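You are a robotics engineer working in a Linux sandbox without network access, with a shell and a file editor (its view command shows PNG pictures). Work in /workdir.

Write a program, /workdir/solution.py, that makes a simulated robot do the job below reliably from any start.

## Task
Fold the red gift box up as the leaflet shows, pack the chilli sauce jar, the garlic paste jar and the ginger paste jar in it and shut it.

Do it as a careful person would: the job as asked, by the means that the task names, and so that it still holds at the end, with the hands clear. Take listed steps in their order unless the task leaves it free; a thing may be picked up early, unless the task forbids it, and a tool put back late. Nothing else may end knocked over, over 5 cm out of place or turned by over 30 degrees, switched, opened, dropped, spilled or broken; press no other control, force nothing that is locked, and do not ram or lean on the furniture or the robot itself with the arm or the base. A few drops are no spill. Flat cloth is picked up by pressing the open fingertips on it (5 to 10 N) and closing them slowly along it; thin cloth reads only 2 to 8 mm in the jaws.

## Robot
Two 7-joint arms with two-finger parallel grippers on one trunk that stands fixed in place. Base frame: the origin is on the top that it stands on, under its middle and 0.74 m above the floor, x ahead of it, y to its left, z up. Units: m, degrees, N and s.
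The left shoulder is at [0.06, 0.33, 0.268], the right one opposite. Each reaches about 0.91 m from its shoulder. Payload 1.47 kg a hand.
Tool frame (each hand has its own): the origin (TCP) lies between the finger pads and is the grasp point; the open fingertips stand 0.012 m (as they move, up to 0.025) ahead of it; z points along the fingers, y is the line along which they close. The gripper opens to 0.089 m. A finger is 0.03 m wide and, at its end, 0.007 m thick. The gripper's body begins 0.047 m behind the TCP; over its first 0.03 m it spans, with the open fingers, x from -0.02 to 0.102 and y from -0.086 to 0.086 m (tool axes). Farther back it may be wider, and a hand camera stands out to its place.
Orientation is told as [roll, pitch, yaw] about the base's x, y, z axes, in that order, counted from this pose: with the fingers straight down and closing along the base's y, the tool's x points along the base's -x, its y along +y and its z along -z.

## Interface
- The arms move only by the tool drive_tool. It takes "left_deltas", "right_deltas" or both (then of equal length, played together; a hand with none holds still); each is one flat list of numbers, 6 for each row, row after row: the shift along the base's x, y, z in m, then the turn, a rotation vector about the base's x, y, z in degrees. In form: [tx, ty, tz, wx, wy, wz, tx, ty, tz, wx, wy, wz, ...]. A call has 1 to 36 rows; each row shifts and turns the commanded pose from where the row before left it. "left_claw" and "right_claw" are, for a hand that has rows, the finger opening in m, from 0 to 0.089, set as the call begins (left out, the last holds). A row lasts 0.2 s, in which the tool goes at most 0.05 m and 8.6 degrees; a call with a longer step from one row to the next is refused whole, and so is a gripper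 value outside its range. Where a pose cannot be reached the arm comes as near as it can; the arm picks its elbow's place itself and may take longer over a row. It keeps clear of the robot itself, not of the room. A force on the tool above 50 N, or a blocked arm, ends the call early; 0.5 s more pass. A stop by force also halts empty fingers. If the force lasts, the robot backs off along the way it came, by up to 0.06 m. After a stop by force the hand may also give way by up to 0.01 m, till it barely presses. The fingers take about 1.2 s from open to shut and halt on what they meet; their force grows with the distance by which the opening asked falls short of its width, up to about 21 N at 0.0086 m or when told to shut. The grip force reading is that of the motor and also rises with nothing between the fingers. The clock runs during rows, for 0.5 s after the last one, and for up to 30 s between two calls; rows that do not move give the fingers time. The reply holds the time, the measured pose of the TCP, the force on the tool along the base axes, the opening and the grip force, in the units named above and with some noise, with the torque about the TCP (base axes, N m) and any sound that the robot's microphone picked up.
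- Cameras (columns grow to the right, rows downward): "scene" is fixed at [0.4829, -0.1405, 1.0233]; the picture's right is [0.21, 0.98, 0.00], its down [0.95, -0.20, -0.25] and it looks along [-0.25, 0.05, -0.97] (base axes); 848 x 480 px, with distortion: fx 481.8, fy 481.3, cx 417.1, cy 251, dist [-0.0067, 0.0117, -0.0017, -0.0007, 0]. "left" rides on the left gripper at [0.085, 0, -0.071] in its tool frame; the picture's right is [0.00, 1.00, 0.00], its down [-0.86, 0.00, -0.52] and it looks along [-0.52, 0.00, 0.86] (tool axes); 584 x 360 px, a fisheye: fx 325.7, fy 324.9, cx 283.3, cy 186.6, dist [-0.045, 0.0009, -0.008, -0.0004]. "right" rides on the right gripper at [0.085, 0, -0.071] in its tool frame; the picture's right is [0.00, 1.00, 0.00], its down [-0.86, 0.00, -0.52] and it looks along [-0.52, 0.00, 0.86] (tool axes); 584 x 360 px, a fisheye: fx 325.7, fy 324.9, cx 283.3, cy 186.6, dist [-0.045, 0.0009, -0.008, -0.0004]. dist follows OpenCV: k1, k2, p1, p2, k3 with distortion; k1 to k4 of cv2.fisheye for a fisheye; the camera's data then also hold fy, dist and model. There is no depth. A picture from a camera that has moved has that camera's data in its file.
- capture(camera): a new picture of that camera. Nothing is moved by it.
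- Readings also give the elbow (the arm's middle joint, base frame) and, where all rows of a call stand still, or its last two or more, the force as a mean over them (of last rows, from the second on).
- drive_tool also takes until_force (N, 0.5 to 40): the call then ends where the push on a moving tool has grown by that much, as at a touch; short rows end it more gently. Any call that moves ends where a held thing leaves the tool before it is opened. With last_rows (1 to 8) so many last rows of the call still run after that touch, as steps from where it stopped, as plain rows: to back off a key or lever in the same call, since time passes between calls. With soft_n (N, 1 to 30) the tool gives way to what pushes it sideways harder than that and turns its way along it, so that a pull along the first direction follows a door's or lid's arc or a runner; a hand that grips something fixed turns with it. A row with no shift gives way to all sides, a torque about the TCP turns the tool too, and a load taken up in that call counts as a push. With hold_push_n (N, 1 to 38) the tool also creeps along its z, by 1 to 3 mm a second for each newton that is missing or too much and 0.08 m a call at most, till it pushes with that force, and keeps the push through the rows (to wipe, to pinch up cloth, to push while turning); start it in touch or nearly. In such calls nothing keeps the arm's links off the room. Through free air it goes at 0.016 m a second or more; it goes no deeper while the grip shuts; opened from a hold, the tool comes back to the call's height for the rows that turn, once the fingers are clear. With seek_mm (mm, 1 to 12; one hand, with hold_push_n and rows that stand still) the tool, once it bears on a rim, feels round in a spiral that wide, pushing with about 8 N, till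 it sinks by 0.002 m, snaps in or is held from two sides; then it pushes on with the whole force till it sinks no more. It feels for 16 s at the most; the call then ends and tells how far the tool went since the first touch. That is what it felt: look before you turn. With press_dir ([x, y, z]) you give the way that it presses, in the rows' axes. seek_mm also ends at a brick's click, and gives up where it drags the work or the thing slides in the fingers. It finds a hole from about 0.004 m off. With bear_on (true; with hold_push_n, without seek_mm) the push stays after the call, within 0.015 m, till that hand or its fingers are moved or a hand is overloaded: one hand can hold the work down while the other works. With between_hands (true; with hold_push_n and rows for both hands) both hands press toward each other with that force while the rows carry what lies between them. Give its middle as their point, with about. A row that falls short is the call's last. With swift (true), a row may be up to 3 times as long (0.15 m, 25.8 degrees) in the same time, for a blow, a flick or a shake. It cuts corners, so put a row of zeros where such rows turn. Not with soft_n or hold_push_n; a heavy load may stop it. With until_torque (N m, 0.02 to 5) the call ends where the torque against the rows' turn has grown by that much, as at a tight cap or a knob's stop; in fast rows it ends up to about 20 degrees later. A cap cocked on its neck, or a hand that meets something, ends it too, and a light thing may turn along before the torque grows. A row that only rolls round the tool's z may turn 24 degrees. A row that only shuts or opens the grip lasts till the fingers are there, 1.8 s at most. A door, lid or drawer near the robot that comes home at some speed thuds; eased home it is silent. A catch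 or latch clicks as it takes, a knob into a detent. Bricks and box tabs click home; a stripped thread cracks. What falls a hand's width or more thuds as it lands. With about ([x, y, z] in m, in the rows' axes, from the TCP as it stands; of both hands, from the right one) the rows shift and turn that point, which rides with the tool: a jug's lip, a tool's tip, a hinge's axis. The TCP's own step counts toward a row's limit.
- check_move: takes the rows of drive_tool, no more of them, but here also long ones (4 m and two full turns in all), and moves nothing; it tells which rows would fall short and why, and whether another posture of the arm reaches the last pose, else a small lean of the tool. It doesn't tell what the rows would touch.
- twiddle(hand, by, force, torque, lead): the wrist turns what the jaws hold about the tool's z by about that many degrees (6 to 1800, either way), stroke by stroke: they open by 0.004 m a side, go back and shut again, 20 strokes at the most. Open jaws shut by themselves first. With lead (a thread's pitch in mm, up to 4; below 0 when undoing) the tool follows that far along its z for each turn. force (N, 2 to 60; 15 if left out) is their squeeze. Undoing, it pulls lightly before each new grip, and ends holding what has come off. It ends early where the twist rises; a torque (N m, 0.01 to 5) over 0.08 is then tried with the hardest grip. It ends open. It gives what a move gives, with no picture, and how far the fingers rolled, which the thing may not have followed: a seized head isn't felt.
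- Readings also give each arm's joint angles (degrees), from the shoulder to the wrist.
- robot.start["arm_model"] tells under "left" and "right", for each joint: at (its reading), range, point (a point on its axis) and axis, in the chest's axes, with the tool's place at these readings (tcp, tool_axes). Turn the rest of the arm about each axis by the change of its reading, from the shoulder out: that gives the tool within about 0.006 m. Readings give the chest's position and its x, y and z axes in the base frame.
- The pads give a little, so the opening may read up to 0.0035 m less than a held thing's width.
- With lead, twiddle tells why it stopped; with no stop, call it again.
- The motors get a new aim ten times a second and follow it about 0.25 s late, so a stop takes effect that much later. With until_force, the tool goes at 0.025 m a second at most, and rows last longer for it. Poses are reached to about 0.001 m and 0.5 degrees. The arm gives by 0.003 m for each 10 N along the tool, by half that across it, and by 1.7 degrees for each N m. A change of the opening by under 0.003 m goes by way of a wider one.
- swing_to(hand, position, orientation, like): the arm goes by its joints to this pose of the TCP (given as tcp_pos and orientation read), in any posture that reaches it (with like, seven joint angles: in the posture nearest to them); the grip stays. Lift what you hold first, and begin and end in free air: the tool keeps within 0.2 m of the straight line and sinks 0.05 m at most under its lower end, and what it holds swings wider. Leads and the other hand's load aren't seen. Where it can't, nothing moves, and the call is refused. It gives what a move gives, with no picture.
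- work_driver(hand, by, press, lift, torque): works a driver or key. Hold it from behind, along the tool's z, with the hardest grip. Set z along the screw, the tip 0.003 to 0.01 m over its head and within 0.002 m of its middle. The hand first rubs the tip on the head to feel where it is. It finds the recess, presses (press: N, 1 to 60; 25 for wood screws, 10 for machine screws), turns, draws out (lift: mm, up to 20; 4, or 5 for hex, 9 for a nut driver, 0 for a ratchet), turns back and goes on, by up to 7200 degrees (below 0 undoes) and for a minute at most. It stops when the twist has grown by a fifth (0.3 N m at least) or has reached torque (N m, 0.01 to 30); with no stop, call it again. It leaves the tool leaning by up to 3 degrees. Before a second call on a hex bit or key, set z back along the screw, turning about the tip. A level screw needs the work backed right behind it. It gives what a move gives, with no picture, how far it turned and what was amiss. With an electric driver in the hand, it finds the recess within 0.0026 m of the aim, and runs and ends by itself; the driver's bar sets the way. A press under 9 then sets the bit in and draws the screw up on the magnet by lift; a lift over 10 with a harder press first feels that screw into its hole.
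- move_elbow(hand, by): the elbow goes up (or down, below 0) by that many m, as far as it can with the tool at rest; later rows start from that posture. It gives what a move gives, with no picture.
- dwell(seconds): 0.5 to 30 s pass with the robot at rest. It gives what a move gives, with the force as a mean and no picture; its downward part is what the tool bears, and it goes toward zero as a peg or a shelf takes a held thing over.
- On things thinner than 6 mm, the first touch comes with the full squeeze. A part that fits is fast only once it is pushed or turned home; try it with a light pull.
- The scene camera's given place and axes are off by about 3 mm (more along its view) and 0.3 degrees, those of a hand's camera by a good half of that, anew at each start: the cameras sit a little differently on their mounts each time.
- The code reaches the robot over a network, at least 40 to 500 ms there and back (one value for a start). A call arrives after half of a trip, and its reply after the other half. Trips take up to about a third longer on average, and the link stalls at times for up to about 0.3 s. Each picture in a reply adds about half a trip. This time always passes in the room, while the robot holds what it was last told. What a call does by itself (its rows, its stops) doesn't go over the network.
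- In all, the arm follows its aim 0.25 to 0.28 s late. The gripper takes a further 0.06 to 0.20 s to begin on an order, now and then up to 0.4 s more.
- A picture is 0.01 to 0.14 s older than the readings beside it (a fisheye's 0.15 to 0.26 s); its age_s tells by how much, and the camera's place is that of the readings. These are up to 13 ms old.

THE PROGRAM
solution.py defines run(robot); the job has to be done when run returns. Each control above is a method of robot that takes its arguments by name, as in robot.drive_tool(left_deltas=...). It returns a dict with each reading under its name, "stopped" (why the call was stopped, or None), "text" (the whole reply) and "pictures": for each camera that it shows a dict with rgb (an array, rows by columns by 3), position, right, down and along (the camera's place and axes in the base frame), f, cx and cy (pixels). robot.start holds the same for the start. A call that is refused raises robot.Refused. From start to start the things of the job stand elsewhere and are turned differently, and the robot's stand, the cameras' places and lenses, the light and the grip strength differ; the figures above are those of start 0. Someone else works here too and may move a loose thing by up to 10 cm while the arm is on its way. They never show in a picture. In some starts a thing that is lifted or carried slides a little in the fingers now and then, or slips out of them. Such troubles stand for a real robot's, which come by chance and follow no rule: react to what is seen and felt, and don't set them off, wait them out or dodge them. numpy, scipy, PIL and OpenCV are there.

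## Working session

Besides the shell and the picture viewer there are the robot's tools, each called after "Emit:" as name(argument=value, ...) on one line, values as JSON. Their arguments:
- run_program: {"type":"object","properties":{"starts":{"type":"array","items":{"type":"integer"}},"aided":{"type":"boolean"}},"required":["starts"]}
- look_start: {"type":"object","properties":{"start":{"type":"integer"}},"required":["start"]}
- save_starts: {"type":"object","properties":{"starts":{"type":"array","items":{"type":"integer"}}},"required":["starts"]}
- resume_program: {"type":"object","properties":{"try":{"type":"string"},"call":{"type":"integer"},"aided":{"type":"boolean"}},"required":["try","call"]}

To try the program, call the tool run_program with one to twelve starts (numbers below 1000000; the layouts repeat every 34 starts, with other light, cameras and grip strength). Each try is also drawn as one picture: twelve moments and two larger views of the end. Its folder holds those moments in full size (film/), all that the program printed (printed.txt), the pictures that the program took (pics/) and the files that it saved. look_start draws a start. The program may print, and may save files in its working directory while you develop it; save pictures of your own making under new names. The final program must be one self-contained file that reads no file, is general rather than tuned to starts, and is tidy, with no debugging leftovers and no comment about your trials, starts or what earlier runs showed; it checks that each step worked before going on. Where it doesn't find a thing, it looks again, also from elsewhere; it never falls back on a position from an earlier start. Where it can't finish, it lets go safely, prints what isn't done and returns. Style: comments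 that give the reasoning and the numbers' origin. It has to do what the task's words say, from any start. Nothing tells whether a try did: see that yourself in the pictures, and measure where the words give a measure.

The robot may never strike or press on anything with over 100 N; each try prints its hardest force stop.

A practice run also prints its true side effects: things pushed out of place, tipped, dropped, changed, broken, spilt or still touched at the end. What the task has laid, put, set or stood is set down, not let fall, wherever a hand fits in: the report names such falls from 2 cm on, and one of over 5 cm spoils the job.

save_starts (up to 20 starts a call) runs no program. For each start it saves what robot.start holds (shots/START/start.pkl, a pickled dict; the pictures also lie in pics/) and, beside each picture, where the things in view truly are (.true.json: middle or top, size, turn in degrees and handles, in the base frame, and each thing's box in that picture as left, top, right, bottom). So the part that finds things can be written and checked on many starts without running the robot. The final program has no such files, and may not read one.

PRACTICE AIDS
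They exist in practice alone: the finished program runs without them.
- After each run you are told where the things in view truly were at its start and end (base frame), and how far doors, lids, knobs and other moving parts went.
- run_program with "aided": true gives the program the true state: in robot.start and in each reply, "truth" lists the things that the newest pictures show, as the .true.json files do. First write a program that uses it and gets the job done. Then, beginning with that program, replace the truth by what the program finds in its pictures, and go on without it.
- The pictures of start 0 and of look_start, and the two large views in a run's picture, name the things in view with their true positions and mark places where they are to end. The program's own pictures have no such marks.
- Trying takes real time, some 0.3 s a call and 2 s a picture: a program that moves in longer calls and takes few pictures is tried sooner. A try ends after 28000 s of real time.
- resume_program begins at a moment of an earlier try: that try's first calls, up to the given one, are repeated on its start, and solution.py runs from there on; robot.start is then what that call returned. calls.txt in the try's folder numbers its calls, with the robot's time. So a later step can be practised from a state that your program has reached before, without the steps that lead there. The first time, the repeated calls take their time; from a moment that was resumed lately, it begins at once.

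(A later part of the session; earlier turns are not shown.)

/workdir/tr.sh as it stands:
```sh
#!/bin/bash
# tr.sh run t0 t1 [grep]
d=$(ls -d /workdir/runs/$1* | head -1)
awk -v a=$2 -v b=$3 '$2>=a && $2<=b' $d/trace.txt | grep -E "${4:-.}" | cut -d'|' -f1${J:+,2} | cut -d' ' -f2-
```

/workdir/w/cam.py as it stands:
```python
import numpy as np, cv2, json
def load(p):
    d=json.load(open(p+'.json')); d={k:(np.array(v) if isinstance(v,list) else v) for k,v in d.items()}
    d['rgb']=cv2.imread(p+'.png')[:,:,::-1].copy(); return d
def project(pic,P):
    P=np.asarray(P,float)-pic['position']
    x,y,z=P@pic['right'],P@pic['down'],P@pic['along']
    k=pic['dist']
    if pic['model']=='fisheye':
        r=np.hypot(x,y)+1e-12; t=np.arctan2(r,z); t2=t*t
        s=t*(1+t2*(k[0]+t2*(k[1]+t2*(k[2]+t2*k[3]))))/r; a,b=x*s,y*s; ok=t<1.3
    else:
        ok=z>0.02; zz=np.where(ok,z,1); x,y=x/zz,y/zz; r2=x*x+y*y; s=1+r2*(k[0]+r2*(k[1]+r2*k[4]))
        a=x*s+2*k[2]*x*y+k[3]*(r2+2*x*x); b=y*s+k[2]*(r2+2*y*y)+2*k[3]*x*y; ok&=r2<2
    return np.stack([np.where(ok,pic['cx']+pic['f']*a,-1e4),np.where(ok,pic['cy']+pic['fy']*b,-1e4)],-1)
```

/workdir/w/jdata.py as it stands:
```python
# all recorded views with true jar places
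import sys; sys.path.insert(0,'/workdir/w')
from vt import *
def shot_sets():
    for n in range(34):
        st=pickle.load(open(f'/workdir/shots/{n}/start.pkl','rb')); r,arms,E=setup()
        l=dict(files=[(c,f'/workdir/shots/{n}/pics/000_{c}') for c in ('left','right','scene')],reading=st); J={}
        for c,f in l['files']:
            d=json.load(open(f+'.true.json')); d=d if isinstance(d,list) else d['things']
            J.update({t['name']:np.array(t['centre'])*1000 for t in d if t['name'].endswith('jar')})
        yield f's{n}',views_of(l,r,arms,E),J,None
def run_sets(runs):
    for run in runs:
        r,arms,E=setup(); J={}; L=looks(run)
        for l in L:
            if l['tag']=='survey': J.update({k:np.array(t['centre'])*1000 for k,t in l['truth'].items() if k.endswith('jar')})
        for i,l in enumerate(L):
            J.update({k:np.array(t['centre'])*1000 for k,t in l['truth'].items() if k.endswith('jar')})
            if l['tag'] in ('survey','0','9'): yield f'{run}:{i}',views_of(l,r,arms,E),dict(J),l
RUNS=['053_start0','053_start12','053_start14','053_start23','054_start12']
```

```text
truly, at the start (base frame, m): red gift box middle [0.227, -0.056, 0.002], turned 119.0 degrees; chilli sauce jar middle [0.258, 0.222, 0.02], turned 111.0 degrees; red gift box inside top [0.224, -0.058, 0.003], turned 119.0 degrees; garlic paste jar middle [0.22, 0.32, 0.02], turned 47.0 degrees; ginger paste jar middle [0.234, -0.36, 0.02], turned -4.0 degrees; red gift box left front ear middle [0.362, -0.119, 0.002], turned to -0.0 degrees (shut 90.0, open 0.0); red gift box left inner wall middle [0.325, -0.233, 0.002], turned to 0.0 degrees (shut 90.0, open 0.0); red gift box left wall top middle [0.308, -0.202, 0.002], turned to 0.0 degrees (shut 90.0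, open 0.0); red gift box left outer wall middle [0.29, -0.17, 0.002], turned to -0.0 degrees (shut 90.0, open 0.0); red gift box right front ear middle [0.247, 0.092, 0.002], turned to -0.0 degrees (shut 90.0, open 0.0); red gift box front wall middle [0.305, -0.013, 0.002], turned to 0.0 degrees (shut 90.0, open 0.0); red gift box left back ear middle [0.208, -0.203, 0.002], turned to 0.0 degrees (shut 90.0, open 0.0); red gift box right outer wall middle [0.164, 0.059, 0.002], turned to -0.0 degrees (shut 90.0, open 0.0); red gift box right wall top middle [0.147, 0.091, 0.002], turned to 0.0 degrees (shut 90.0, open 0.0); red gift box right inner wall middle [0.13, 0.122, 0.002], turned to 0.0 degrees (shut 90.0, open 0.0); red gift box back wall middle [0.149, -0.098, 0.002], turned to -0.0 degrees (shut 90.0, open 0.0)
truly, at the end (base frame, m): red gift box left wall top middle [0.247, -0.096, 0.067], turned to 80.1 degrees (shut 90.0, open 0.0); red gift box right wall top middle [0.248, 0.095, 0.067], turned to 76.2 degrees (shut 90.0, open 0.0); red gift box left front ear middle [0.282, -0.096, 0.035], turned to 89.5 degrees (shut 90.0, open 0.0); red gift box right front ear middle [0.284, 0.094, 0.035], turned to 89.5 degrees (shut 90.0, open 0.0); red gift box left lid wing middle [0.246, -0.088, 0.04], turned to 89.1 degrees (shut 90.0, open 0.0); red gift box right lid wing middle [0.247, 0.087, 0.04], turned to 89.1 degrees (shut 90.0, open 0.0); red gift box left outer wall middle [0.247, -0.099, 0.034], turned to 89.7 degrees (shut 90.0, open 0.0); red gift box left inner wall middle [0.247, -0.092, 0.036], turned to 99.2 degrees (shut 90.0, open 0.0); red gift box right inner wall middle [0.248, 0.091, 0.036], turned to 103.0 degrees (shut 90.0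, open 0.0); red gift box right outer wall middle [0.248, 0.098, 0.034], turned to 89.7 degrees (shut 90.0, open 0.0); red gift box front wall middle [0.308, -0.001, 0.034], turned to 83.2 degrees (shut 90.0, open 0.0); red gift box lid middle [0.247, -0.001, 0.064], turned to 91.2 degrees (shut 90.0, open 0.0); red gift box tuck flap middle [0.302, -0.001, 0.033], turned to 88.2 degrees (shut 90.0, open 0.0); red gift box back wall middle [0.192, 0.0, 0.034], turned to 91.2 degrees (shut 90.0, open 0.0)
truly, parts that move: red gift box left front ear turns from 90 (shut) to 0 (open) degrees: -0 at the start, -26.9 to 171.1 on the way, 89.5 at the end; red gift box left inner wall turns from 90 (shut) to 0 (open) degrees: 0 at the start, 0 to 110.1 on the way, 99.2 at the end; red gift box left wall top turns from 90 (shut) to 0 (open) degrees: 0 at the start, 0 to 91.6 on the way, 80.1 at the end; red gift box left outer wall turns from 90 (shut) to 0 (open) degrees: -0 at the start, -0 to 90.4 on the way, 89.7 at the end; red gift box right front ear turns from 90 (shut) to 0 (open) degrees: -0 at the start, -26.9 to 171.8 on the way, 89.5 at the end; red gift box front wall turns from 90 (shut) to 0 (open) degrees: 0 at the start, -5 to 146.3 on the way, 83.2 at the end; red gift box left back ear turns from 90 (shut) to 0 (open) degrees: 0 at the start, -27.7 to 167.6 on the way, 89.5 at the end; red gift box right outer wall turns from 90 (shut) to 0 (open) degrees: -0 at the start, -0.2 to 90.4 on the way, 89.7 at the end
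[43s] survey: box 228,-55,119  | est  ey0.48
jars [[219, 319], [257, 222], [234, -359]] wall 629
[117s] 0 clear the table: box 227,-55,119 err 0.1 0.4 -0.13  ey0.48
  jars [[268, 345], [234, -359], [268, 487]] []
[190s] 1 raise the front wall: box 227,-55,119 err -0.1 0.5 0.24 f=54 ey0.44
[325s] 2 raise the back wall: box 286,40,91 err -0.4 -0.2 0.08 be+=-12 f=26 ey0.46
[330s] 3 crease the back wall: box 286,40,91  | est b=86 be+=-12 be-=-13 f=27 ey0.44
[377s] 4 crease the front wall: box 285,39,89 err 0.1 -0.3 0.25 be+=-12 f=86 fe+=-11 fe-=-11 ey0.44
[473s] 5 fold the ears in: box 264,-30,65 err -0.1 -0.2 0.23 be+=89 f=80 fe+=92 fe-=-11 ey0.45
[576s] 6 fold the ears in: box 264,31,115 err -0.5 0.1 0.15 be-=89 f=79 fe+=92 fe-=91 ey0.44
  ** heard: click, click 643.2
[665s] 7 roll a side wall in: box 248,-21,78 err 0.2 -0.1 0.06 be+=90 be-=89 f=88 fe+=90 fe-=91 i+=100 o+=90 r+=80 | est fe+=95 ey0.46
  ** heard: click, click 723.5
[740s] 8 roll a side wall in: box 254,-0,90 err 0.4 -0.1 0.15 f=88 fe-=90 i+=101 i-=99 o+=90 o-=90 r+=78 r-=80 | est fe-=96 ey0.46
[884s] 9 pack the jars: box 256,-1,90 err 0.2 0.1 0.04 fe+=90 fe-=90 i+=101 i-=99 o+=90 o-=90 r+=78 r-=80 | est fe+=95 fe-=96 ey0.45
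  jars [] [[-3, -6], [-49, -7], [52, -7]]
[933s] 10 crease the tuck flap: box 255,-0,90 err 0.8 -0.1 0.04 tf=59 fe+=90 fe-=90 i+=102 i-=99 o+=90 o-=90 r+=77 r-=80 | est fe+=95 fe-=96 r+=81 ey0.45
[1012s] 11 shut the lid: box 248,-0,90 err 0.8 0.2 -0.21 b=91 tf=88 f=83 fe+=90 fe-=90 i+=103 i-=99 l=91 o+=90 o-=90 r+=76 r-=80 w+=89 w-=89 | est tf=83 fe+=95 fe-=96 r+=81 w+=78 w-=78 ey0.48
calls 470 cpu 30

start 13: the program ran to its end; ended at 621 s after 329 calls; force stops 0; side effects: none; picture: runs/059_start13/film.png
truly, at the start (base frame, m): red gift box middle [0.186, -0.088, 0.002], turned 99.0 degrees; chilli sauce jar middle [0.287, 0.149, 0.02], turned 20.0 degrees; red gift box inside top [0.182, -0.088, 0.003], turned 99.0 degrees; garlic paste jar middle [0.062, 0.118, 0.02], turned -22.0 degrees; ginger paste jar middle [0.198, -0.611, 0.02], turned 120.0 degrees; red gift box front wall middle [0.273, -0.073, 0.002], turned to 0.0 degrees (shut 90.0, open 0.0); red gift box right front ear middle [0.252, 0.045, 0.002], turned to -0.0 degrees (shut 90.0, open 0.0); red gift box left inner wall middle [0.219, -0.287, 0.002], turned to 0.0 degrees (shut 90.0, open 0.0); red gift box left front ear middle [0.292, -0.192, 0.002], turned to -0.0 degrees (shut 90.0, open 0.0); red gift box left wall top middle [0.213, -0.252, 0.002], turned to 0.0 degrees (shut 90.0, open 0.0); red gift box left outer wall middle [0.207, -0.217, 0.002], turned to -0.0 degrees (shut 90.0, open 0.0); red gift box right outer wall middle [0.164, 0.042, 0.002], turned to -0.0 degrees (shut 90.0, open 0.0); red gift box right wall top middle [0.158, 0.077, 0.002], turned to 0.0 degrees (shut 90.0, open 0.0); red gift box right inner wall middle [0.152, 0.112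, 0.002], turned to 0.0 degrees (shut 90.0, open 0.0)
truly, at the end (base frame, m): red gift box middle [0.284, 0.04, 0.002], turned 91.0 degrees; chilli sauce jar middle [0.269, 0.345, 0.02], turned 65.0 degrees; red gift box inside top [0.28, 0.039, 0.003], turned 91.0 degrees; garlic paste jar middle [0.256, 0.414, 0.02], turned -37.0 degrees; ginger paste jar middle [0.198, -0.611, 0.02], turned 120.0 degrees; red gift box right front ear middle [0.367, 0.161, 0.015], turned to 0.3 degrees (shut 90.0, open 0.0); red gift box left front ear middle [0.37, -0.079, 0.015], turned to -0.1 degrees (shut 90.0, open 0.0); red gift box front wall middle [0.37, 0.041, 0.015], turned to 25.2 degrees (shut 90.0, open 0.0); red gift box left inner wall middle [0.287, -0.163, 0.002], turned to -0.1 degrees (shut 90.0, open 0.0); red gift box left wall top middle [0.286, -0.127, 0.002], turned to -0.1 degrees (shut 90.0, open 0.0); red gift box right outer wall middle [0.282, 0.171, 0.002], turned to 0.0 degrees (shut 90.0, open 0.0); red gift box left lid wing middle [0.171, -0.062, 0.106], turned to 56.5 degrees (shut 90.0, open 0.0); red gift box left outer wall middle [0.286, -0.091, 0.002], turned to 0.1 degrees (shut 90.0, open 0.0); red gift box right wall top middle [0.281, 0.206, 0.002], turned to -0.2 degrees (shut 90.0, open 0.0); red gift box right lid wing middle [0.151, 0.149, 0.095], turned to 0.3 degrees (shut 90.0, open 0.0); red gift box right inner wall middle [0.281, 0.242, 0.002], turned to 0.2 degrees (shut 90.0, open 0.0)
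truly, parts that move: red gift box front wall turns from 90 (shut) to 0 (open) degrees: 0 at the start, -6.4 to 107.8 on the way, 25.2 at the end; red gift box right front ear turns from 90 (shut) to 0 (open) degrees: -0 at the start, -0 to 0.4 on the way, 0.3 at the end; red gift box left inner wall turns from 90 (shut) to 0 (open) degrees: 0 at the start, -0.1 to 0 on the way, -0.1 at the end; red gift box left front ear turns from 90 (shut) to 0 (open) degrees: -0 at the start, -0.1 to -0 on the way, -0.1 at the end; red gift box left wall top turns from 90 (shut) to 0 (open) degrees: 0 at the start, -0.7 to 0 on the way, -0.1 at the end; red gift box left outer wall turns from 90 (shut) to 0 (open) degrees: -0 at the start, -0.5 to 0.7 on the way, 0.1 at the end; red gift box right outer wall turns from 90 (shut) to 0 (open) degrees: -0 at the start, -0.1 to 2.4 on the way, 0 at the end; red gift box right wall top turns from 90 (shut) to 0 (open) degrees: 0 at the start, -0.5 to 1 on the way, -0.2 at the end
[36s] survey: box 186,-87,99  | est  ey0.48
jars [[288, 149], [63, 118]] wall 530
[233s] 0 clear the table: box 186,-87,99  | est  ey0.48
  jars [[269, 345], [255, 415]] []
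[282s] 1 raise the front wall: box 186,-87,99 err -0.1 -0.0 -0.14 f=54 ey0.45
[397s] 2 raise the back wall: box 285,39,90 err 0.5 -0.4 0.10 f=25 w-=56 | est  ey0.45
[621s] FAILED at 3: it did not work in several tries: box 284,39,91 err 0.5 -0.1 -0.12 f=25 w-=56 | est  ey0.45
calls 329 cpu 41

start 22: the program ran to its end; ended at 100 s after 64 calls; force stops 0; side effects: none; picture: runs/059_start22/film.png
truly, at the start (base frame, m): red gift box middle [0.283, 0.022, 0.002], turned 78.0 degrees; chilli sauce jar middle [0.225, 0.3, 0.02], turned 26.0 degrees; red gift box inside top [0.279, 0.023, 0.003], turned 78.0 degrees; garlic paste jar middle [0.029, 0.215, 0.02], turned -137.0 degrees; ginger paste jar middle [0.251, -0.313, 0.02], turned 119.0 degrees; red gift box left front ear middle [0.345, -0.114, 0.002], turned to -0.0 degrees (shut 90.0, open 0.0); red gift box front wall middle [0.37, 0.004, 0.002], turned to 0.0 degrees (shut 90.0, open 0.0); red gift box left outer wall middle [0.257, -0.106, 0.002], turned to -0.0 degrees (shut 90.0, open 0.0); red gift box left wall top middle [0.249, -0.142, 0.002], turned to 0.0 degrees (shut 90.0, open 0.0); red gift box right inner wall middle [0.324, 0.22, 0.002], turned to 0.0 degrees (shut 90.0, open 0.0); red gift box left inner wall middle [0.242, -0.176, 0.002], turned to 0.0 degrees (shut 90.0, open 0.0); red gift box right wall top middle [0.317, 0.185, 0.002], turned to 0.0 degrees (shut 90.0, open 0.0); red gift box right outer wall middle [0.31, 0.15, 0.002], turned to -0.0 degrees (shut 90.0, open 0.0); red gift box left back ear middle [0.173, -0.078, 0.002], turned to 0.0 degrees (shut 90.0, open 0.0); red gift box right front ear middle [0.393, 0.121, 0.002], turned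 to -0.0 degrees (shut 90.0, open 0.0); red gift box back wall middle [0.196, 0.04, 0.002], turned to -0.0 degrees (shut 90.0, open 0.0)
truly, at the end (base frame, m): red gift box middle [0.283, 0.022, 0.002], turned 78.0 degrees; chilli sauce jar middle [0.269, 0.345, 0.02], turned 41.0 degrees; red gift box inside top [0.279, 0.023, 0.003], turned 78.0 degrees; garlic paste jar middle [0.029, 0.215, 0.02], turned -137.0 degrees; ginger paste jar middle [0.27, -0.345, 0.02], turned 119.0 degrees; red gift box right inner wall middle [0.324, 0.22, 0.002], turned to 0.0 degrees (shut 90.0, open 0.0); red gift box right wall top middle [0.317, 0.185, 0.002], turned to 0.0 degrees (shut 90.0, open 0.0); red gift box right outer wall middle [0.31, 0.15, 0.002], turned to -0.0 degrees (shut 90.0, open 0.0); red gift box right front ear middle [0.393, 0.121, 0.002], turned to -0.0 degrees (shut 90.0, open 0.0); red gift box left inner wall middle [0.242, -0.176, 0.002], turned to 0.0 degrees (shut 90.0, open 0.0); red gift box left front ear middle [0.345, -0.114, 0.002], turned to -0.0 degrees (shut 90.0, open 0.0); red gift box left wall top middle [0.249, -0.142, 0.002], turned to 0.0 degrees (shut 90.0, open 0.0); red gift box right back ear middle [0.222, 0.157, 0.002], turned to 0.0 degrees (shut 90.0, open 0.0); red gift box left outer wall middle [0.257, -0.106, 0.002], turned to -0.0 degrees (shut 90.0, open 0.0); red gift box right lid wing middle [0.133, 0.166, 0.002], turned to 0.0 degrees (shut 90.0, open 0.0); red gift box front wall middle [0.37, 0.004, 0.002], turned to 0.0 degrees (shut 90.0, open 0.0)
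truly, parts that move: red gift box left front ear turns from 90 (shut) to 0 (open) degrees: -0 at the start, -0 to -0 on the way, -0 at the end; red gift box front wall turns from 90 (shut) to 0 (open) degrees: 0 at the start, 0 to 0 on the way, 0 at the end; red gift box left outer wall turns from 90 (shut) to 0 (open) degrees: -0 at the start, -0 to -0 on the way, -0 at the end; red gift box left wall top turns from 90 (shut) to 0 (open) degrees: 0 at the start, 0 to 0 on the way, 0 at the end; red gift box right inner wall turns from 90 (shut) to 0 (open) degrees: 0 at the start, 0 to 0 on the way, 0 at the end; red gift box left inner wall turns from 90 (shut) to 0 (open) degrees: 0 at the start, 0 to 0 on the way, 0 at the end; red gift box right wall top turns from 90 (shut) to 0 (open) degrees: 0 at the start, 0 to 0 on the way, 0 at the end; red gift box right outer wall turns from 90 (shut) to 0 (open) degrees: -0 at the start, -0 to -0 on the way, -0 at the end
[36s] survey: box 284,22,78  | est  ey0.48
jars [[250, -314], [225, 299], [30, 215]] wall 677
[99s] FAILED at 0: no way was found to set a jar aside: box 284,22,78  | est  ey0.46
calls 64 cpu 9

start 30: the program ran to its end; ended at 823 s after 479 calls; force stops 0; side effects: none; picture: runs/059_start30/film.png
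truly, at the start (base frame, m): red gift box middle [0.228, -0.103, 0.002], turned 102.0 degrees; chilli sauce jar middle [0.291, 0.145, 0.02], turned -111.0 degrees; red gift box inside top [0.224, -0.104, 0.003], turned 102.0 degrees; garlic paste jar middle [0.095, 0.178, 0.02], turned 124.0 degrees; ginger paste jar middle [0.272, -0.419, 0.02], turned -43.0 degrees; red gift box right front ear middle [0.287, 0.033, 0.002], turned to -0.0 degrees (shut 90.0, open 0.0); red gift box front wall middle [0.314, -0.084, 0.002], turned to 0.0 degrees (shut 90.0, open 0.0); red gift box right outer wall middle [0.2, 0.025, 0.002], turned to -0.0 degrees (shut 90.0, open 0.0); red gift box right wall top middle [0.192, 0.06, 0.002], turned to 0.0 degrees (shut 90.0, open 0.0); red gift box right inner wall middle [0.184, 0.095, 0.002], turned to 0.0 degrees (shut 90.0, open 0.0); red gift box left inner wall middle [0.271, -0.3, 0.002], turned to 0.0 degrees (shut 90.0, open 0.0); red gift box left front ear middle [0.339, -0.201, 0.002], turned to -0.0 degrees (shut 90.0, open 0.0); red gift box left wall top middle [0.264, -0.266, 0.002], turned to 0.0 degrees (shut 90.0, open 0.0); red gift box left outer wall middle [0.256, -0.231, 0.002], turned to -0.0 degrees (shut 90.0, open 0.0); red gift box right back ear middle [0.116, -0.004, 0.002], turned to 0.0 degrees (shut 90.0, open 0.0); red gift box back wall middle [0.141, -0.122, 0.002], turned to -0.0 degrees (shut 90.0, open 0.0)
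truly, at the end (base frame, m): red gift box right wall top middle [0.253, 0.096, 0.067], turned to 83.2 degrees (shut 90.0, open 0.0); red gift box left wall top middle [0.246, -0.094, 0.067], turned to 80.3 degrees (shut 90.0, open 0.0); red gift box right front ear middle [0.287, 0.095, 0.035], turned to 89.5 degrees (shut 90.0, open 0.0); red gift box left front ear middle [0.28, -0.095, 0.035], turned to 89.5 degrees (shut 90.0, open 0.0); red gift box right lid wing middle [0.252, 0.088, 0.04], turned to 89.1 degrees (shut 90.0, open 0.0); red gift box right outer wall middle [0.253, 0.099, 0.034], turned to 89.6 degrees (shut 90.0, open 0.0); red gift box right inner wall middle [0.253, 0.092, 0.035], turned to 96.2 degrees (shut 90.0, open 0.0); red gift box left lid wing middle [0.245, -0.086, 0.04], turned to 89.1 degrees (shut 90.0, open 0.0); red gift box left outer wall middle [0.245, -0.097, 0.034], turned to 89.6 degrees (shut 90.0, open 0.0); red gift box left inner wall middle [0.246, -0.09, 0.036], turned to 99.0 degrees (shut 90.0, open 0.0); red gift box lid middle [0.249, 0.001, 0.064], turned to 91.2 degrees (shut 90.0, open 0.0); red gift box front wall middle [0.309, -0.001, 0.034], turned to 84.3 degrees (shut 90.0, open 0.0); red gift box tuck flap middle [0.303, -0.001, 0.033], turned to 88.2 degrees (shut 90.0, open 0.0); red gift box back wall middle [0.193, 0.003, 0.034], turned to 91.2 degrees (shut 90.0, open 0.0)
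truly, parts that move: red gift box right front ear turns from 90 (shut) to 0 (open) degrees: -0 at the start, -24.1 to 169.8 on the way, 89.5 at the end; red gift box front wall turns from 90 (shut) to 0 (open) degrees: 0 at the start, -5.5 to 145.4 on the way, 84.3 at the end; red gift box right outer wall turns from 90 (shut) to 0 (open) degrees: -0 at the start, -0.1 to 90.4 on the way, 89.6 at the end; red gift box right wall top turns from 90 (shut) to 0 (open) degrees: 0 at the start, -0.4 to 88.3 on the way, 83.2 at the end; red gift box right inner wall turns from 90 (shut) to 0 (open) degrees: 0 at the start, 0 to 115.7 on the way, 96.2 at the end; red gift box left inner wall turns from 90 (shut) to 0 (open) degrees: 0 at the start, 0 to 109.3 on the way, 99 at the end; red gift box left front ear turns from 90 (shut) to 0 (open) degrees: -0 at the start, -24.1 to 169.8 on the way, 89.5 at the end; red gift box left wall top turns from 90 (shut) to 0 (open) degrees: 0 at the start, -0.1 to 92.9 on the way, 80.3 at the end
[36s] survey: box 229,-102,102  | est  ey0.48
jars [[291, 147], [94, 179], [272, -419]] wall 530
[105s] 0 clear the table: box 229,-102,102 err 0.7 0.7 0.18  ey0.45
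  jars [[269, 345], [272, -419], [255, 413]] []
[160s] 1 raise the front wall: box 229,-102,102 err 1.1 0.5 0.01 f=53 ey0.44
[276s] 2 raise the back wall: box 289,42,91 err 0.1 0.4 0.07 f=26 ey0.44
[278s] 3 crease the back wall: box 289,42,91  | est b=84 be+=-11 be-=-12 f=26 ey0.43
[319s] 4 crease the front wall: box 286,41,89 err -0.1 0.3 0.07 be+=-10 f=85 fe+=-9 fe-=-9 ey0.43
[391s] 5 fold the ears in: box 264,-28,65 err 0.1 -0.1 -0.20 be+=88 f=79 fe+=89 fe-=-9 ey0.45
[473s] 6 fold the ears in: box 265,29,115 err -0.2 0.4 0.34 be-=88 f=80 fe+=89 fe-=89 ey0.45
  ** heard: click, click 527.0
[547s] 7 roll a side wall in: box 248,-21,78 err 0.3 0.7 -0.17 be+=90 be-=88 f=89 fe+=90 fe-=89 i+=92 o+=90 r+=87 | est i+=99 r+=81 ey0.46
  ** heard: click, click 594.6
[610s] 8 roll a side wall in: box 254,-1,90 err 0.5 0.1 0.12 f=89 fe-=90 i+=94 i-=99 o+=90 o-=90 r+=86 r-=80 | est i+=99 r+=81 ey0.45
[720s] 9 pack the jars: box 253,-1,90 err 0.3 0.4 0.02 fe+=90 fe-=90 i+=94 i-=99 o+=90 o-=90 r+=85 r-=80 | est i+=99 r+=81 ey0.46
  jars [] [[-1, -10], [-53, -7], [51, -9]]
[760s] 10 crease the tuck flap: box 254,0,90 err 0.1 0.2 -0.08 tf=58 fe+=90 fe-=90 i+=95 i-=99 o+=90 o-=90 r+=84 r-=80 ey0.45
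[822s] 11 shut the lid: box 249,1,88 err 0.1 0.2 -0.06 b=91 tf=88 f=84 fe+=90 fe-=90 i+=96 i-=99 l=91 o+=90 o-=90 r+=83 r-=80 w+=89 w-=89 | est tf=83 w+=78 w-=78 ey0.46
calls 479 cpu 28
```

```bash
cd /workdir
cat w/jn.py; cat w/data.py | head -50; ./tr.sh 059_start7 674 800 | cut -c1-110 | head -70
```

```text
import sys; sys.path.insert(0,'/workdir/w')
from jdata import *
r,arms,E=setup(); ims=[]
for run in sys.argv[1].split(','):
    L=looks(run); last=None
    for i,l in enumerate(L):
        if len(l['files'])==1 and l['tag']!='survey':
            v=views_of(l,r,arms,E)[0]; p=arms.pose(v.camera).place[:2]
            if last is not None and length(p-last)<5 or arms.pose(v.camera).place[2]>120: continue
            last=p; x,y=np.mgrid[p[0]-16:p[0]+16:2.,p[1]-16:p[1]+16:2.]; P=E.find_jars([v],p)
            x,y=np.mgrid[p[0]-130:p[0]+130:2.,p[1]-130:p[1]+130:2.]; g=np.stack([x,y,0*x+40],-1); Lk=E.lid_likeness(v,g,2.)
            print(run,i,p.round(),[np.round(q-p,1) for q in P],Lk[57:73,57:73].max().round(2),E.lid_middle(v,vec(*p,40))[1].round(2),v.read(v.usable,vec(*p,40)+17*np.array([heading(a) for a in range(0,360,20)])).min())
            if not P or length(P[0]-p)>14: im=v.picture['rgb'].copy(); im[v.usable<.5]//=2; ims.append(im)
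if ims: sheet(ims,3)
import pickle,glob,json,os,sys,numpy as np,cv2
sys.path.insert(0,'/workdir/w')
from cam import load
def looks(run):
    d=sorted(glob.glob(f'/workdir/runs/{run}*'))[0]; cache=d+'/index.pkl'
    out=[]
    with open(d+'/looks.pkl','rb') as f:
        while 1:
            try: out.append(pickle.load(f))
            except EOFError: break
    if not os.path.exists(cache):
        pickle.dump({(p[:-4].split('_')[-1],int(cv2.imread(p).sum())):p[:-4] for p in glob.glob(d+'/pics/*.png')},open(cache,'wb'))
    idx=pickle.load(open(cache,'rb'))
    for l in out: l['files']=[(c,idx.get((c,s))) for c,s in l['shots']]
    return out
def code():
    g={}; exec(''.join(open(f).read() for f in sorted(glob.glob('/workdir/src/*.py')))+open('/workdir/w/dev.py').read(),g); return g
def sheet(ims,cols,path='/workdir/w/v.png'):
    h=max(i.shape[0] for i in ims); w=max(i.shape[1] for i in ims)
    ims=[cv2.copyMakeBorder(i,0,h-i.shape[0],0,w-i.shape[1],cv2.BORDER_CONSTANT) for i in ims]
    while len(ims)%cols: ims.append(ims[0]*0)
    cv2.imwrite(path,np.vstack([np.hstack(ims[i:i+cols]) for i in range(0,len(ims),cols)])[:,:,::-1])
674 settle<stand_back L*386,149,255 F-0,-0,-0 w31.8 R 384,-150,256 F-0,-0,-0 w32.4 ey294,-328  
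677 mark<<module> L 386,149,255 F-0,0,-0 w31.8 R 384,-150,256 F-0,-0,-0 w32.4 ey294,-328  
679 stand_back<watch L*386,149,255 F-0,0,-0 w31.8 R*384,-150,256 F0,-0,-0 w32.4 ey294,-328  
683 move_jar<pack_a_jar L*383,315,253 F-0,0,-0 w31.8 R 384,-150,256 F-1,0,-0 w32.4 ey289,-328  
686 move_jar<pack_a_jar L 383,314,253 F-0,0,-1 w31.8 R*385,-315,258 F-0,0,0 w32.4 ey287,-350  
690 move_jar<pack_a_jar L*331,439,84 F0,0,-1 w69.7 R 386,-315,259 F-0,0,-0 w32.4 ey291,-350  
693 take_jar<move_jar L*330,438,34 F-0,1,0 w69.7 R 386,-315,259 F-0,-0,-0 w32.4 ey325,-350  
696 pinch<take_jar L*330,438,35 F-0,0,0 w45.9 R 386,-315,259 F0,0,0 w32.4 ey321,-350  
703 move_jar<pack_a_jar L*264,-2,86 F0,0,-1 w45.6 R 386,-315,259 F-0,0,-0 w32.4 ey285,-350  
706 set_jar_down<move_jar L*263,-2,43 F1,-0,-1 w45.6 R 386,-315,259 F0,0,-0 w32.4 ey275,-350  
708 set_jar_down<move_jar L*264,-1,38 F-1,0,1 w45.6 R 386,-315,259 F0,0,-0 w32.4 ey274,-350 stopped in row 5 (
710 leave_jar<move_jar L*264,-1,38 F-0,0,0 w54.7 R 386,-315,259 F-0,0,0 w32.4 ey274,-350  
712 leave_jar<move_jar L*264,2,135 F-0,1,-0 w55.8 R 386,-315,259 F-0,0,-0 w32.4 ey300,-350  
716 leave_jar<move_jar L*385,149,254 F-0,-1,-0 w55.8 R 386,-315,259 F0,-0,-0 w32.4 ey304,-350  
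718 stand_back<watch L*385,149,254 F0,0,0 w55.8 R*384,-151,254 F0,0,-0 w32.4 ey304,-328  
723 move_jar<pack_a_jar L*382,314,256 F1,-1,0 w55.8 R 384,-151,254 F-1,0,1 w32.4 ey302,-328  
725 move_jar<pack_a_jar L 382,314,256 F-0,-0,0 w55.8 R*384,-315,254 F-0,0,-0 w32.4 ey302,-349  
730 move_jar<pack_a_jar L 382,314,256 F0,0,-0 w55.8 R*268,-344,84 F0,0,-1 w70.8 ey302,-364  
733 take_jar<move_jar L 382,314,256 F-0,1,0 w55.8 R*268,-343,34 F-0,0,-0 w70.8 ey302,-354  
736 pinch<take_jar L 382,314,256 F-0,-0,-0 w55.8 R*268,-343,34 F0,-0,0 w45.1 ey302,-354  
743 move_jar<pack_a_jar L 382,314,256 F0,0,-0 w55.8 R*265,55,84 F-0,-0,-1 w45.1 ey302,-234  
745 set_jar_down<move_jar L 382,314,256 F-0,-1,0 w55.8 R*264,54,43 F0,0,-1 w45.1 ey302,-216  
747 set_jar_down<move_jar L 382,314,256 F-1,-1,-1 w55.8 R*264,53,39 F-0,-0,-1 w45.1 ey302,-213 stopped in row 
749 leave_jar<move_jar L 382,314,256 F0,-0,0 w55.8 R*264,54,40 F-0,0,0 w54.7 ey302,-213  
751 leave_jar<move_jar L 382,314,256 F-0,-0,-1 w55.8 R*263,54,136 F0,-1,0 w55.7 ey302,-255  
756 leave_jar<move_jar L 382,314,256 F-0,-0,-0 w55.8 R*384,-149,255 F-0,0,-0 w55.7 ey302,-333  
758 stand_back<watch L*385,150,257 F-0,-0,0 w55.8 R*384,-149,254 F-0,-0,0 w55.7 ey304,-333  
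762 move_jar<pack_a_jar L*385,316,255 F-0,0,-0 w55.8 R 384,-149,254 F0,-1,0 w55.7 ey307,-333  
765 move_jar<pack_a_jar L 385,315,255 F0,1,0 w55.8 R*384,-315,256 F-0,-0,-0 w55.7 ey307,-363  
771 move_jar<pack_a_jar L*385,315,255 F-0,0,-0 w55.8 R 384,-315,256 F-0,0,-0 w55.7 ey307,-363  
772 move_jar<pack_a_jar L 385,315,255 F0,-0,-0 w55.8 R*384,-315,256 F0,-1,-0 w55.7 ey307,-363  
777 move_jar<pack_a_jar L*224,436,82 F0,-0,-1 w70.1 R 384,-315,256 F0,-0,0 w55.7 ey262,-363  
780 take_jar<move_jar L*226,437,35 F-0,0,0 w70.1 R 384,-315,256 F-0,0,-0 w55.7 ey294,-363  
783 pinch<take_jar L*226,437,35 F0,-0,0 w45.3 R 384,-315,256 F0,0,-0 w55.7 ey294,-363  
785 move_jar<pack_a_jar L*267,345,46 F1,-0,-1 w45.3 R 384,-315,256 F0,-0,0 w55.7 ey306,-363  
786 set_jar_down<move_jar L*268,346,39 F-1,0,-0 w45.3 R 384,-315,256 F0,-0,0 w55.7 ey308,-363  
788 set_jar_down<move_jar L*267,346,35 F0,-0,-0 w45.3 R 384,-315,256 F-1,0,0 w55.7 ey310,-363 stopped in row 5
790 leave_jar<move_jar L*266,345,35 F-0,0,0 w55.9 R 384,-315,256 F-0,-0,-0 w55.7 ey312,-363  
792 leave_jar<move_jar L*268,343,135 F0,0,0 w55.9 R 384,-315,256 F0,-1,-1 w55.7 ey296,-363  
796 leave_jar<move_jar L*384,151,257 F1,0,-0 w55.9 R 384,-315,256 F-1,-0,-0 w55.7 ey305,-363  
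798 stand_back<watch L*384,152,257 F-0,-0,-0 w55.9 R*387,-150,255 F-0,0,0 w55.7 ey306,-335  
800 settle<stand_back L*385,149,254 F0,0,0 w55.9 R 387,-150,255 F0,0,0 w55.7 ey305,-335  
```

```bash
cd /workdir && ./tr.sh 059_start13 340 440 | cut -c1-130; cat w/film.py
```

```text
340 pin_side_flap<raise_back_wall L*254,249,82 F-0,1,0 w0.1 R 358,-5,48 F1,-2,5 w2.7 ey298,-238  
342 pin<pin_side_flap L*254,250,37 F0,0,-1 w0.1 R 358,-5,48 F1,-1,5 w2.7 ey301,-238  
343 pin<pin_side_flap L*254,250,28 F-3,1,8 w0.1 R 358,-5,48 F1,-0,5 w2.7 ey301,-238  
344 press<pin L*254,250,28 F-5,0,13 w0.1 R 358,-5,48 F2,-1,5 w2.7 ey302,-238  
346 press<pin L*254,250,28 F-5,-0,13 w0.1 R 358,-5,48 F1,-0,5 w2.7 ey302,-238  
347 press<pin L*254,250,28 F-4,2,16 w0.1 R 358,-5,48 F2,-1,5 w2.7 ey305,-238  
348 press<pin L*254,250,28 F-6,2,23 w0.1 R 358,-5,48 F1,-0,5 w2.7 ey305,-238  
349 press<pin L*254,250,28 F-7,0,25 w0.1 R 358,-5,48 F2,-1,5 w2.7 ey305,-238  
350 press<pin L*254,250,28 F-3,1,24 w0.1 R 358,-5,48 F1,-0,5 w2.7 ey305,-238  
352 press<pin L*254,250,28 F-2,-1,22 w0.1 R 358,-5,48 F1,-0,5 w2.7 ey305,-238  
353 press<pin L*254,250,28 F-1,2,25 w0.1 R 358,-5,48 F1,-0,5 w2.7 ey303,-238  
355 raise_back_wall<<module> L 254,250,28 F-2,2,25 w0.1 R*358,-5,48 F1,0,-0 w40.0 ey303,-238  
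356 raise_back_wall<<module> L 254,250,28 F-2,3,26 w0.1 R*383,-5,111 F-0,0,0 w40.0 ey303,-249  
361 push_back_wall_over<raise_back_wall L 254,250,28 F-2,2,26 w0.1 R*112,-150,214 F-0,-0,-1 w0.0 ey303,-485  
365 push_back_wall_over<raise_back_wall L 254,250,28 F-2,3,25 w0.1 R*70,-92,91 F0,-0,-1 w0.0 ey303,-470  
372 push_back_wall_over<raise_back_wall L 254,250,28 F-1,2,25 w0.1 R*317,-77,118 F0,-8,6 w0.0 ey304,-330  
373 push_back_wall_over<raise_back_wall L 254,250,28 F-1,2,25 w0.1 R*318,-77,118 F1,-7,5 w0.0 ey304,-330  
378 push_back_wall_over<raise_back_wall L 254,250,28 F-2,2,26 w0.1 R*258,1,65 F0,0,-0 w0.0 ey304,-281  
380 crush<push_back_wall_over L 254,250,28 F-2,2,26 w0.1 R*266,1,57 F0,0,-0 w0.0 ey304,-276  
381 crush<push_back_wall_over L 254,250,28 F-2,2,26 w0.1 R*268,2,52 F0,0,-0 w0.0 ey304,-272  
386 push_back_wall_over<raise_back_wall L 254,250,28 F-2,3,25 w0.1 R*312,-81,123 F-0,0,0 w0.0 ey304,-329  
393 push_back_wall_over<raise_back_wall L 254,250,28 F-2,2,26 w0.1 R*381,-150,192 F0,0,0 w0.0 ey304,-344  
394 unpin<raise_back_wall L*264,259,136 F-1,0,1 w0.1 R 381,-150,192 F0,-0,-0 w0.0 ey293,-343  
397 stand_back<watch L*384,150,253 F0,-0,0 w0.1 R*384,-149,254 F0,-0,0 w0.0 ey299,-326  
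399 mark<<module> L 384,150,253 F0,-0,0 w0.1 R 384,-149,254 F0,0,-0 w0.0 ey300,-326  
401 pin_side_flap<overfold_back_wall L*256,250,81 F0,-1,-1 w0.1 R 384,-149,254 F0,0,0 w0.0 ey298,-326  
402 pin<pin_side_flap L*256,250,36 F0,-0,-0 w0.1 R 384,-149,254 F-0,-0,0 w0.0 ey302,-326  
404 pin<pin_side_flap L*257,248,28 F-4,1,11 w0.1 R 384,-149,254 F-0,0,-0 w0.0 ey304,-326  
406 press<pin L*257,248,28 F-4,2,11 w0.1 R 384,-149,254 F-0,-0,0 w0.0 ey304,-326  
407 press<pin L*257,248,28 F-3,-0,10 w0.1 R 384,-149,254 F0,-0,-0 w0.0 ey302,-326  
408 press<pin L*257,248,28 F-4,2,19 w0.1 R 384,-149,254 F-0,-0,0 w0.0 ey300,-326  
409 press<pin L*257,248,28 F-4,3,21 w0.1 R 384,-149,254 F0,-0,0 w0.0 ey303,-326  
410 press<pin L*257,248,28 F-4,2,24 w0.1 R 384,-149,254 F0,0,0 w0.0 ey303,-326  
412 press<pin L*256,248,28 F-4,-0,26 w0.1 R 384,-149,254 F0,-0,0 w0.0 ey303,-326  
413 press<pin L*257,249,28 F-3,-0,23 w0.1 R 384,-149,254 F-0,0,0 w0.0 ey303,-326  
416 push_back_wall_over<overfold_back_wall L 257,248,28 F-2,-0,22 w0.1 R*116,-154,212 F-0,-0,-0 w0.0 ey303,-500  
419 push_back_wall_over<overfold_back_wall L 257,249,28 F-2,0,23 w0.1 R*72,-96,91 F0,1,0 w0.0 ey303,-472  
427 push_back_wall_over<overfold_back_wall L 257,249,28 F-3,1,22 w0.1 R*320,-78,114 F-0,-0,-0 w0.0 ey303,-320  
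428 push_back_wall_over<overfold_back_wall L 257,249,28 F-2,-1,23 w0.1 R*320,-78,114 F-0,-0,0 w0.0 ey303,-320  
432 push_back_wall_over<overfold_back_wall L 257,249,28 F-3,-1,22 w0.1 R*261,-1,63 F-0,-0,-0 w0.0 ey303,-280  
434 crush<push_back_wall_over L 257,249,28 F-3,-0,22 w0.1 R*268,-1,56 F-0,0,0 w0.0 ey303,-276  
436 crush<push_back_wall_over L 257,249,28 F-3,-0,22 w0.1 R*270,-1,53 F-0,0,-0 w0.0 ey303,-273  
440 push_back_wall_over<overfold_back_wall L 257,249,28 F-2,0,22 w0.1 R*316,-83,121 F0,0,0 w0.0 ey303,-326  
import sys,cv2,numpy as np,glob,pickle
# film.py run t0 t1 [cam] [max] : pictures of the looks between two times
run=sorted(glob.glob(f'/workdir/runs/{sys.argv[1]}*'))[0]; t0,t1=float(sys.argv[2]),float(sys.argv[3]); cam=sys.argv[4] if len(sys.argv)>4 else ''
T={int(l.split()[0]):float(l.split()[1]) for l in open(run+'/calls.txt') if l[0].isdigit() or l.strip()[0].isdigit()}
fs=sorted(glob.glob(run+'/pics/*.png')); calls=[float(l.split()[1]) for l in open(run+'/calls.txt') if ' capture' in l]
fs=fs[-len(calls):] if len(fs)>=len(calls) else fs; calls=calls[-len(fs):]
sel=[(f,t) for f,t in zip(fs,calls) if t0<=t<=t1 and cam.strip('-') in f.split('/')[-1]][:int(sys.argv[5]) if len(sys.argv)>5 else 6]
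ims=[]
for f,t in sel:
    im=cv2.resize(cv2.imread(f),(584,345)); cv2.putText(im,f.split('/')[-1][:-4]+f' {t:.0f}',(4,18),0,0.6,(0,255,0),2); ims.append(im)
n=min(3,len(ims))
while len(ims)%n: ims.append(ims[0]*0)
cv2.imwrite('/workdir/w/v.png',np.vstack([np.hstack(ims[i:i+n]) for i in range(0,len(ims),n)]))
```

```bash
cd /workdir && python3 w/film.py 059_start13 395 400 - 3; cp w/v.png w/v1.png; ./tr.sh 059_start13 300 340 | cut -c1-130;  ./tr.sh 059_start30 235 275 | grep -v press | cut -c1-130; ls runs/059_start13/film
```

```text
302 slide_box<raise_back_wall L 360,275,239 F0,0,0 w0.1 R*419,-4,46 F-1,-1,3 w2.7 ey313,-228  
305 raise_back_wall<<module> L*232,61,82 F-0,0,-1 w0.1 R 419,-4,47 F-0,-0,2 w2.7 ey315,-228  
306 pin<raise_back_wall L*232,61,36 F0,-0,-1 w0.1 R 419,-4,47 F0,-0,2 w2.7 ey273,-228  
308 pin<raise_back_wall L*233,60,27 F-2,3,7 w0.1 R 419,-4,47 F-0,-1,3 w2.7 ey261,-228  
309 press<pin L*233,60,26 F-2,5,12 w0.1 R 419,-4,48 F-1,-1,4 w2.7 ey261,-228  
310 press<pin L*233,60,26 F-0,3,11 w0.1 R 419,-4,48 F-0,-1,4 w2.7 ey261,-228  
312 press<pin L*233,60,26 F-2,6,17 w0.1 R 419,-4,48 F-0,-1,4 w2.7 ey261,-228  
313 press<pin L*233,60,26 F-1,6,21 w0.1 R 419,-4,48 F-0,-1,4 w2.7 ey262,-228  
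314 press<pin L*233,60,26 F1,1,13 w0.1 R 419,-4,48 F-0,-1,4 w2.7 ey262,-228  
315 press<pin L*233,60,26 F-0,3,17 w0.1 R 419,-4,48 F-1,-1,4 w2.7 ey262,-228  
316 press<pin L*233,60,26 F-3,4,23 w0.1 R 419,-4,48 F-0,-1,4 w2.7 ey261,-228  
318 press<pin L*233,60,26 F0,0,16 w0.1 R 419,-4,48 F-1,-1,5 w2.7 ey262,-228  
319 press<pin L*233,60,26 F-0,0,16 w0.1 R 419,-4,48 F-1,-1,5 w2.7 ey262,-228  
320 press<pin L*233,60,26 F-1,2,21 w0.1 R 419,-4,48 F-0,-0,4 w2.7 ey262,-228  
325 raise_back_wall<<module> L 233,60,26 F-2,2,21 w0.1 R*301,-5,164 F2,-1,2 w2.7 ey262,-299  
329 raise_back_wall<<module> L 233,60,26 F-2,2,21 w0.1 R*384,-5,129 F2,-2,2 w3.2 ey262,-255  
330 unpin<raise_back_wall L*221,61,64 F0,0,-0 w0.1 R 383,-4,127 F-0,-0,0 w2.7 ey309,-256  
334 raise_back_wall<<module> L*300,251,219 F0,0,-1 w0.1 R 383,-4,127 F0,-0,-1 w2.7 ey281,-256  
337 raise_back_wall<<module> L 300,251,219 F-0,1,-0 w0.1 R*420,-4,47 F0,-0,3 w2.7 ey281,-226  
339 slide_box<raise_back_wall L 299,251,219 F-0,0,-1 w0.1 R*358,-5,48 F1,-2,4 w2.7 ey281,-238  
340 pin_side_flap<raise_back_wall L*254,249,82 F-0,1,0 w0.1 R 358,-5,48 F1,-2,5 w2.7 ey298,-238  
237 push_back_wall_over<raise_back_wall L 255,251,28 F-3,-0,24 w0.0 R*110,-152,215 F-0,-0,0 w0.0 ey294,-499  
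241 push_back_wall_over<raise_back_wall L 255,251,28 F-2,-0,22 w0.0 R*70,-95,90 F0,-0,-0 w0.0 ey294,-475  
248 push_back_wall_over<raise_back_wall L 255,251,28 F-2,0,23 w0.0 R*317,-76,117 F-1,-0,1 w0.0 ey294,-329  
249 push_back_wall_over<raise_back_wall L 255,251,28 F-3,0,23 w0.0 R*317,-76,117 F-0,0,1 w0.0 ey294,-329  
254 push_back_wall_over<raise_back_wall L 255,251,28 F-3,-0,23 w0.0 R*260,-1,65 F-1,-1,3 w0.0 ey294,-286  
256 crush<push_back_wall_over L 256,251,28 F-2,0,22 w0.0 R*264,-0,60 F-4,-3,8 w0.0 ey294,-278  
257 crush<push_back_wall_over L 256,251,28 F-0,2,22 w0.0 R*270,0,56 F-4,-4,17 w0.0 ey294,-275  
259 crush<push_back_wall_over L 256,251,28 F0,3,22 w0.0 R*272,1,54 F-6,-8,21 w0.0 ey294,-273  
263 push_back_wall_over<raise_back_wall L 256,251,28 F-0,4,23 w0.0 R*312,-82,124 F-0,0,0 w0.0 ey294,-335  
270 push_back_wall_over<raise_back_wall L 256,251,28 F0,2,20 w0.0 R*383,-151,192 F0,0,-0 w0.0 ey294,-349  
272 unpin<raise_back_wall L*264,261,133 F-1,0,1 w0.0 R 383,-151,192 F1,-0,0 w0.0 ey281,-349  
274 stand_back<watch L*387,151,252 F0,0,0 w0.0 R*384,-150,254 F-0,0,0 w0.0 ey292,-333  
00_0s.png
01_34s.png
02_72s.png
03_115s.png
04_170s.png
05_217s.png
06_293s.png
07_397s.png
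08_457s.png
09_514s.png
10_572s.png
11_621s.png
```

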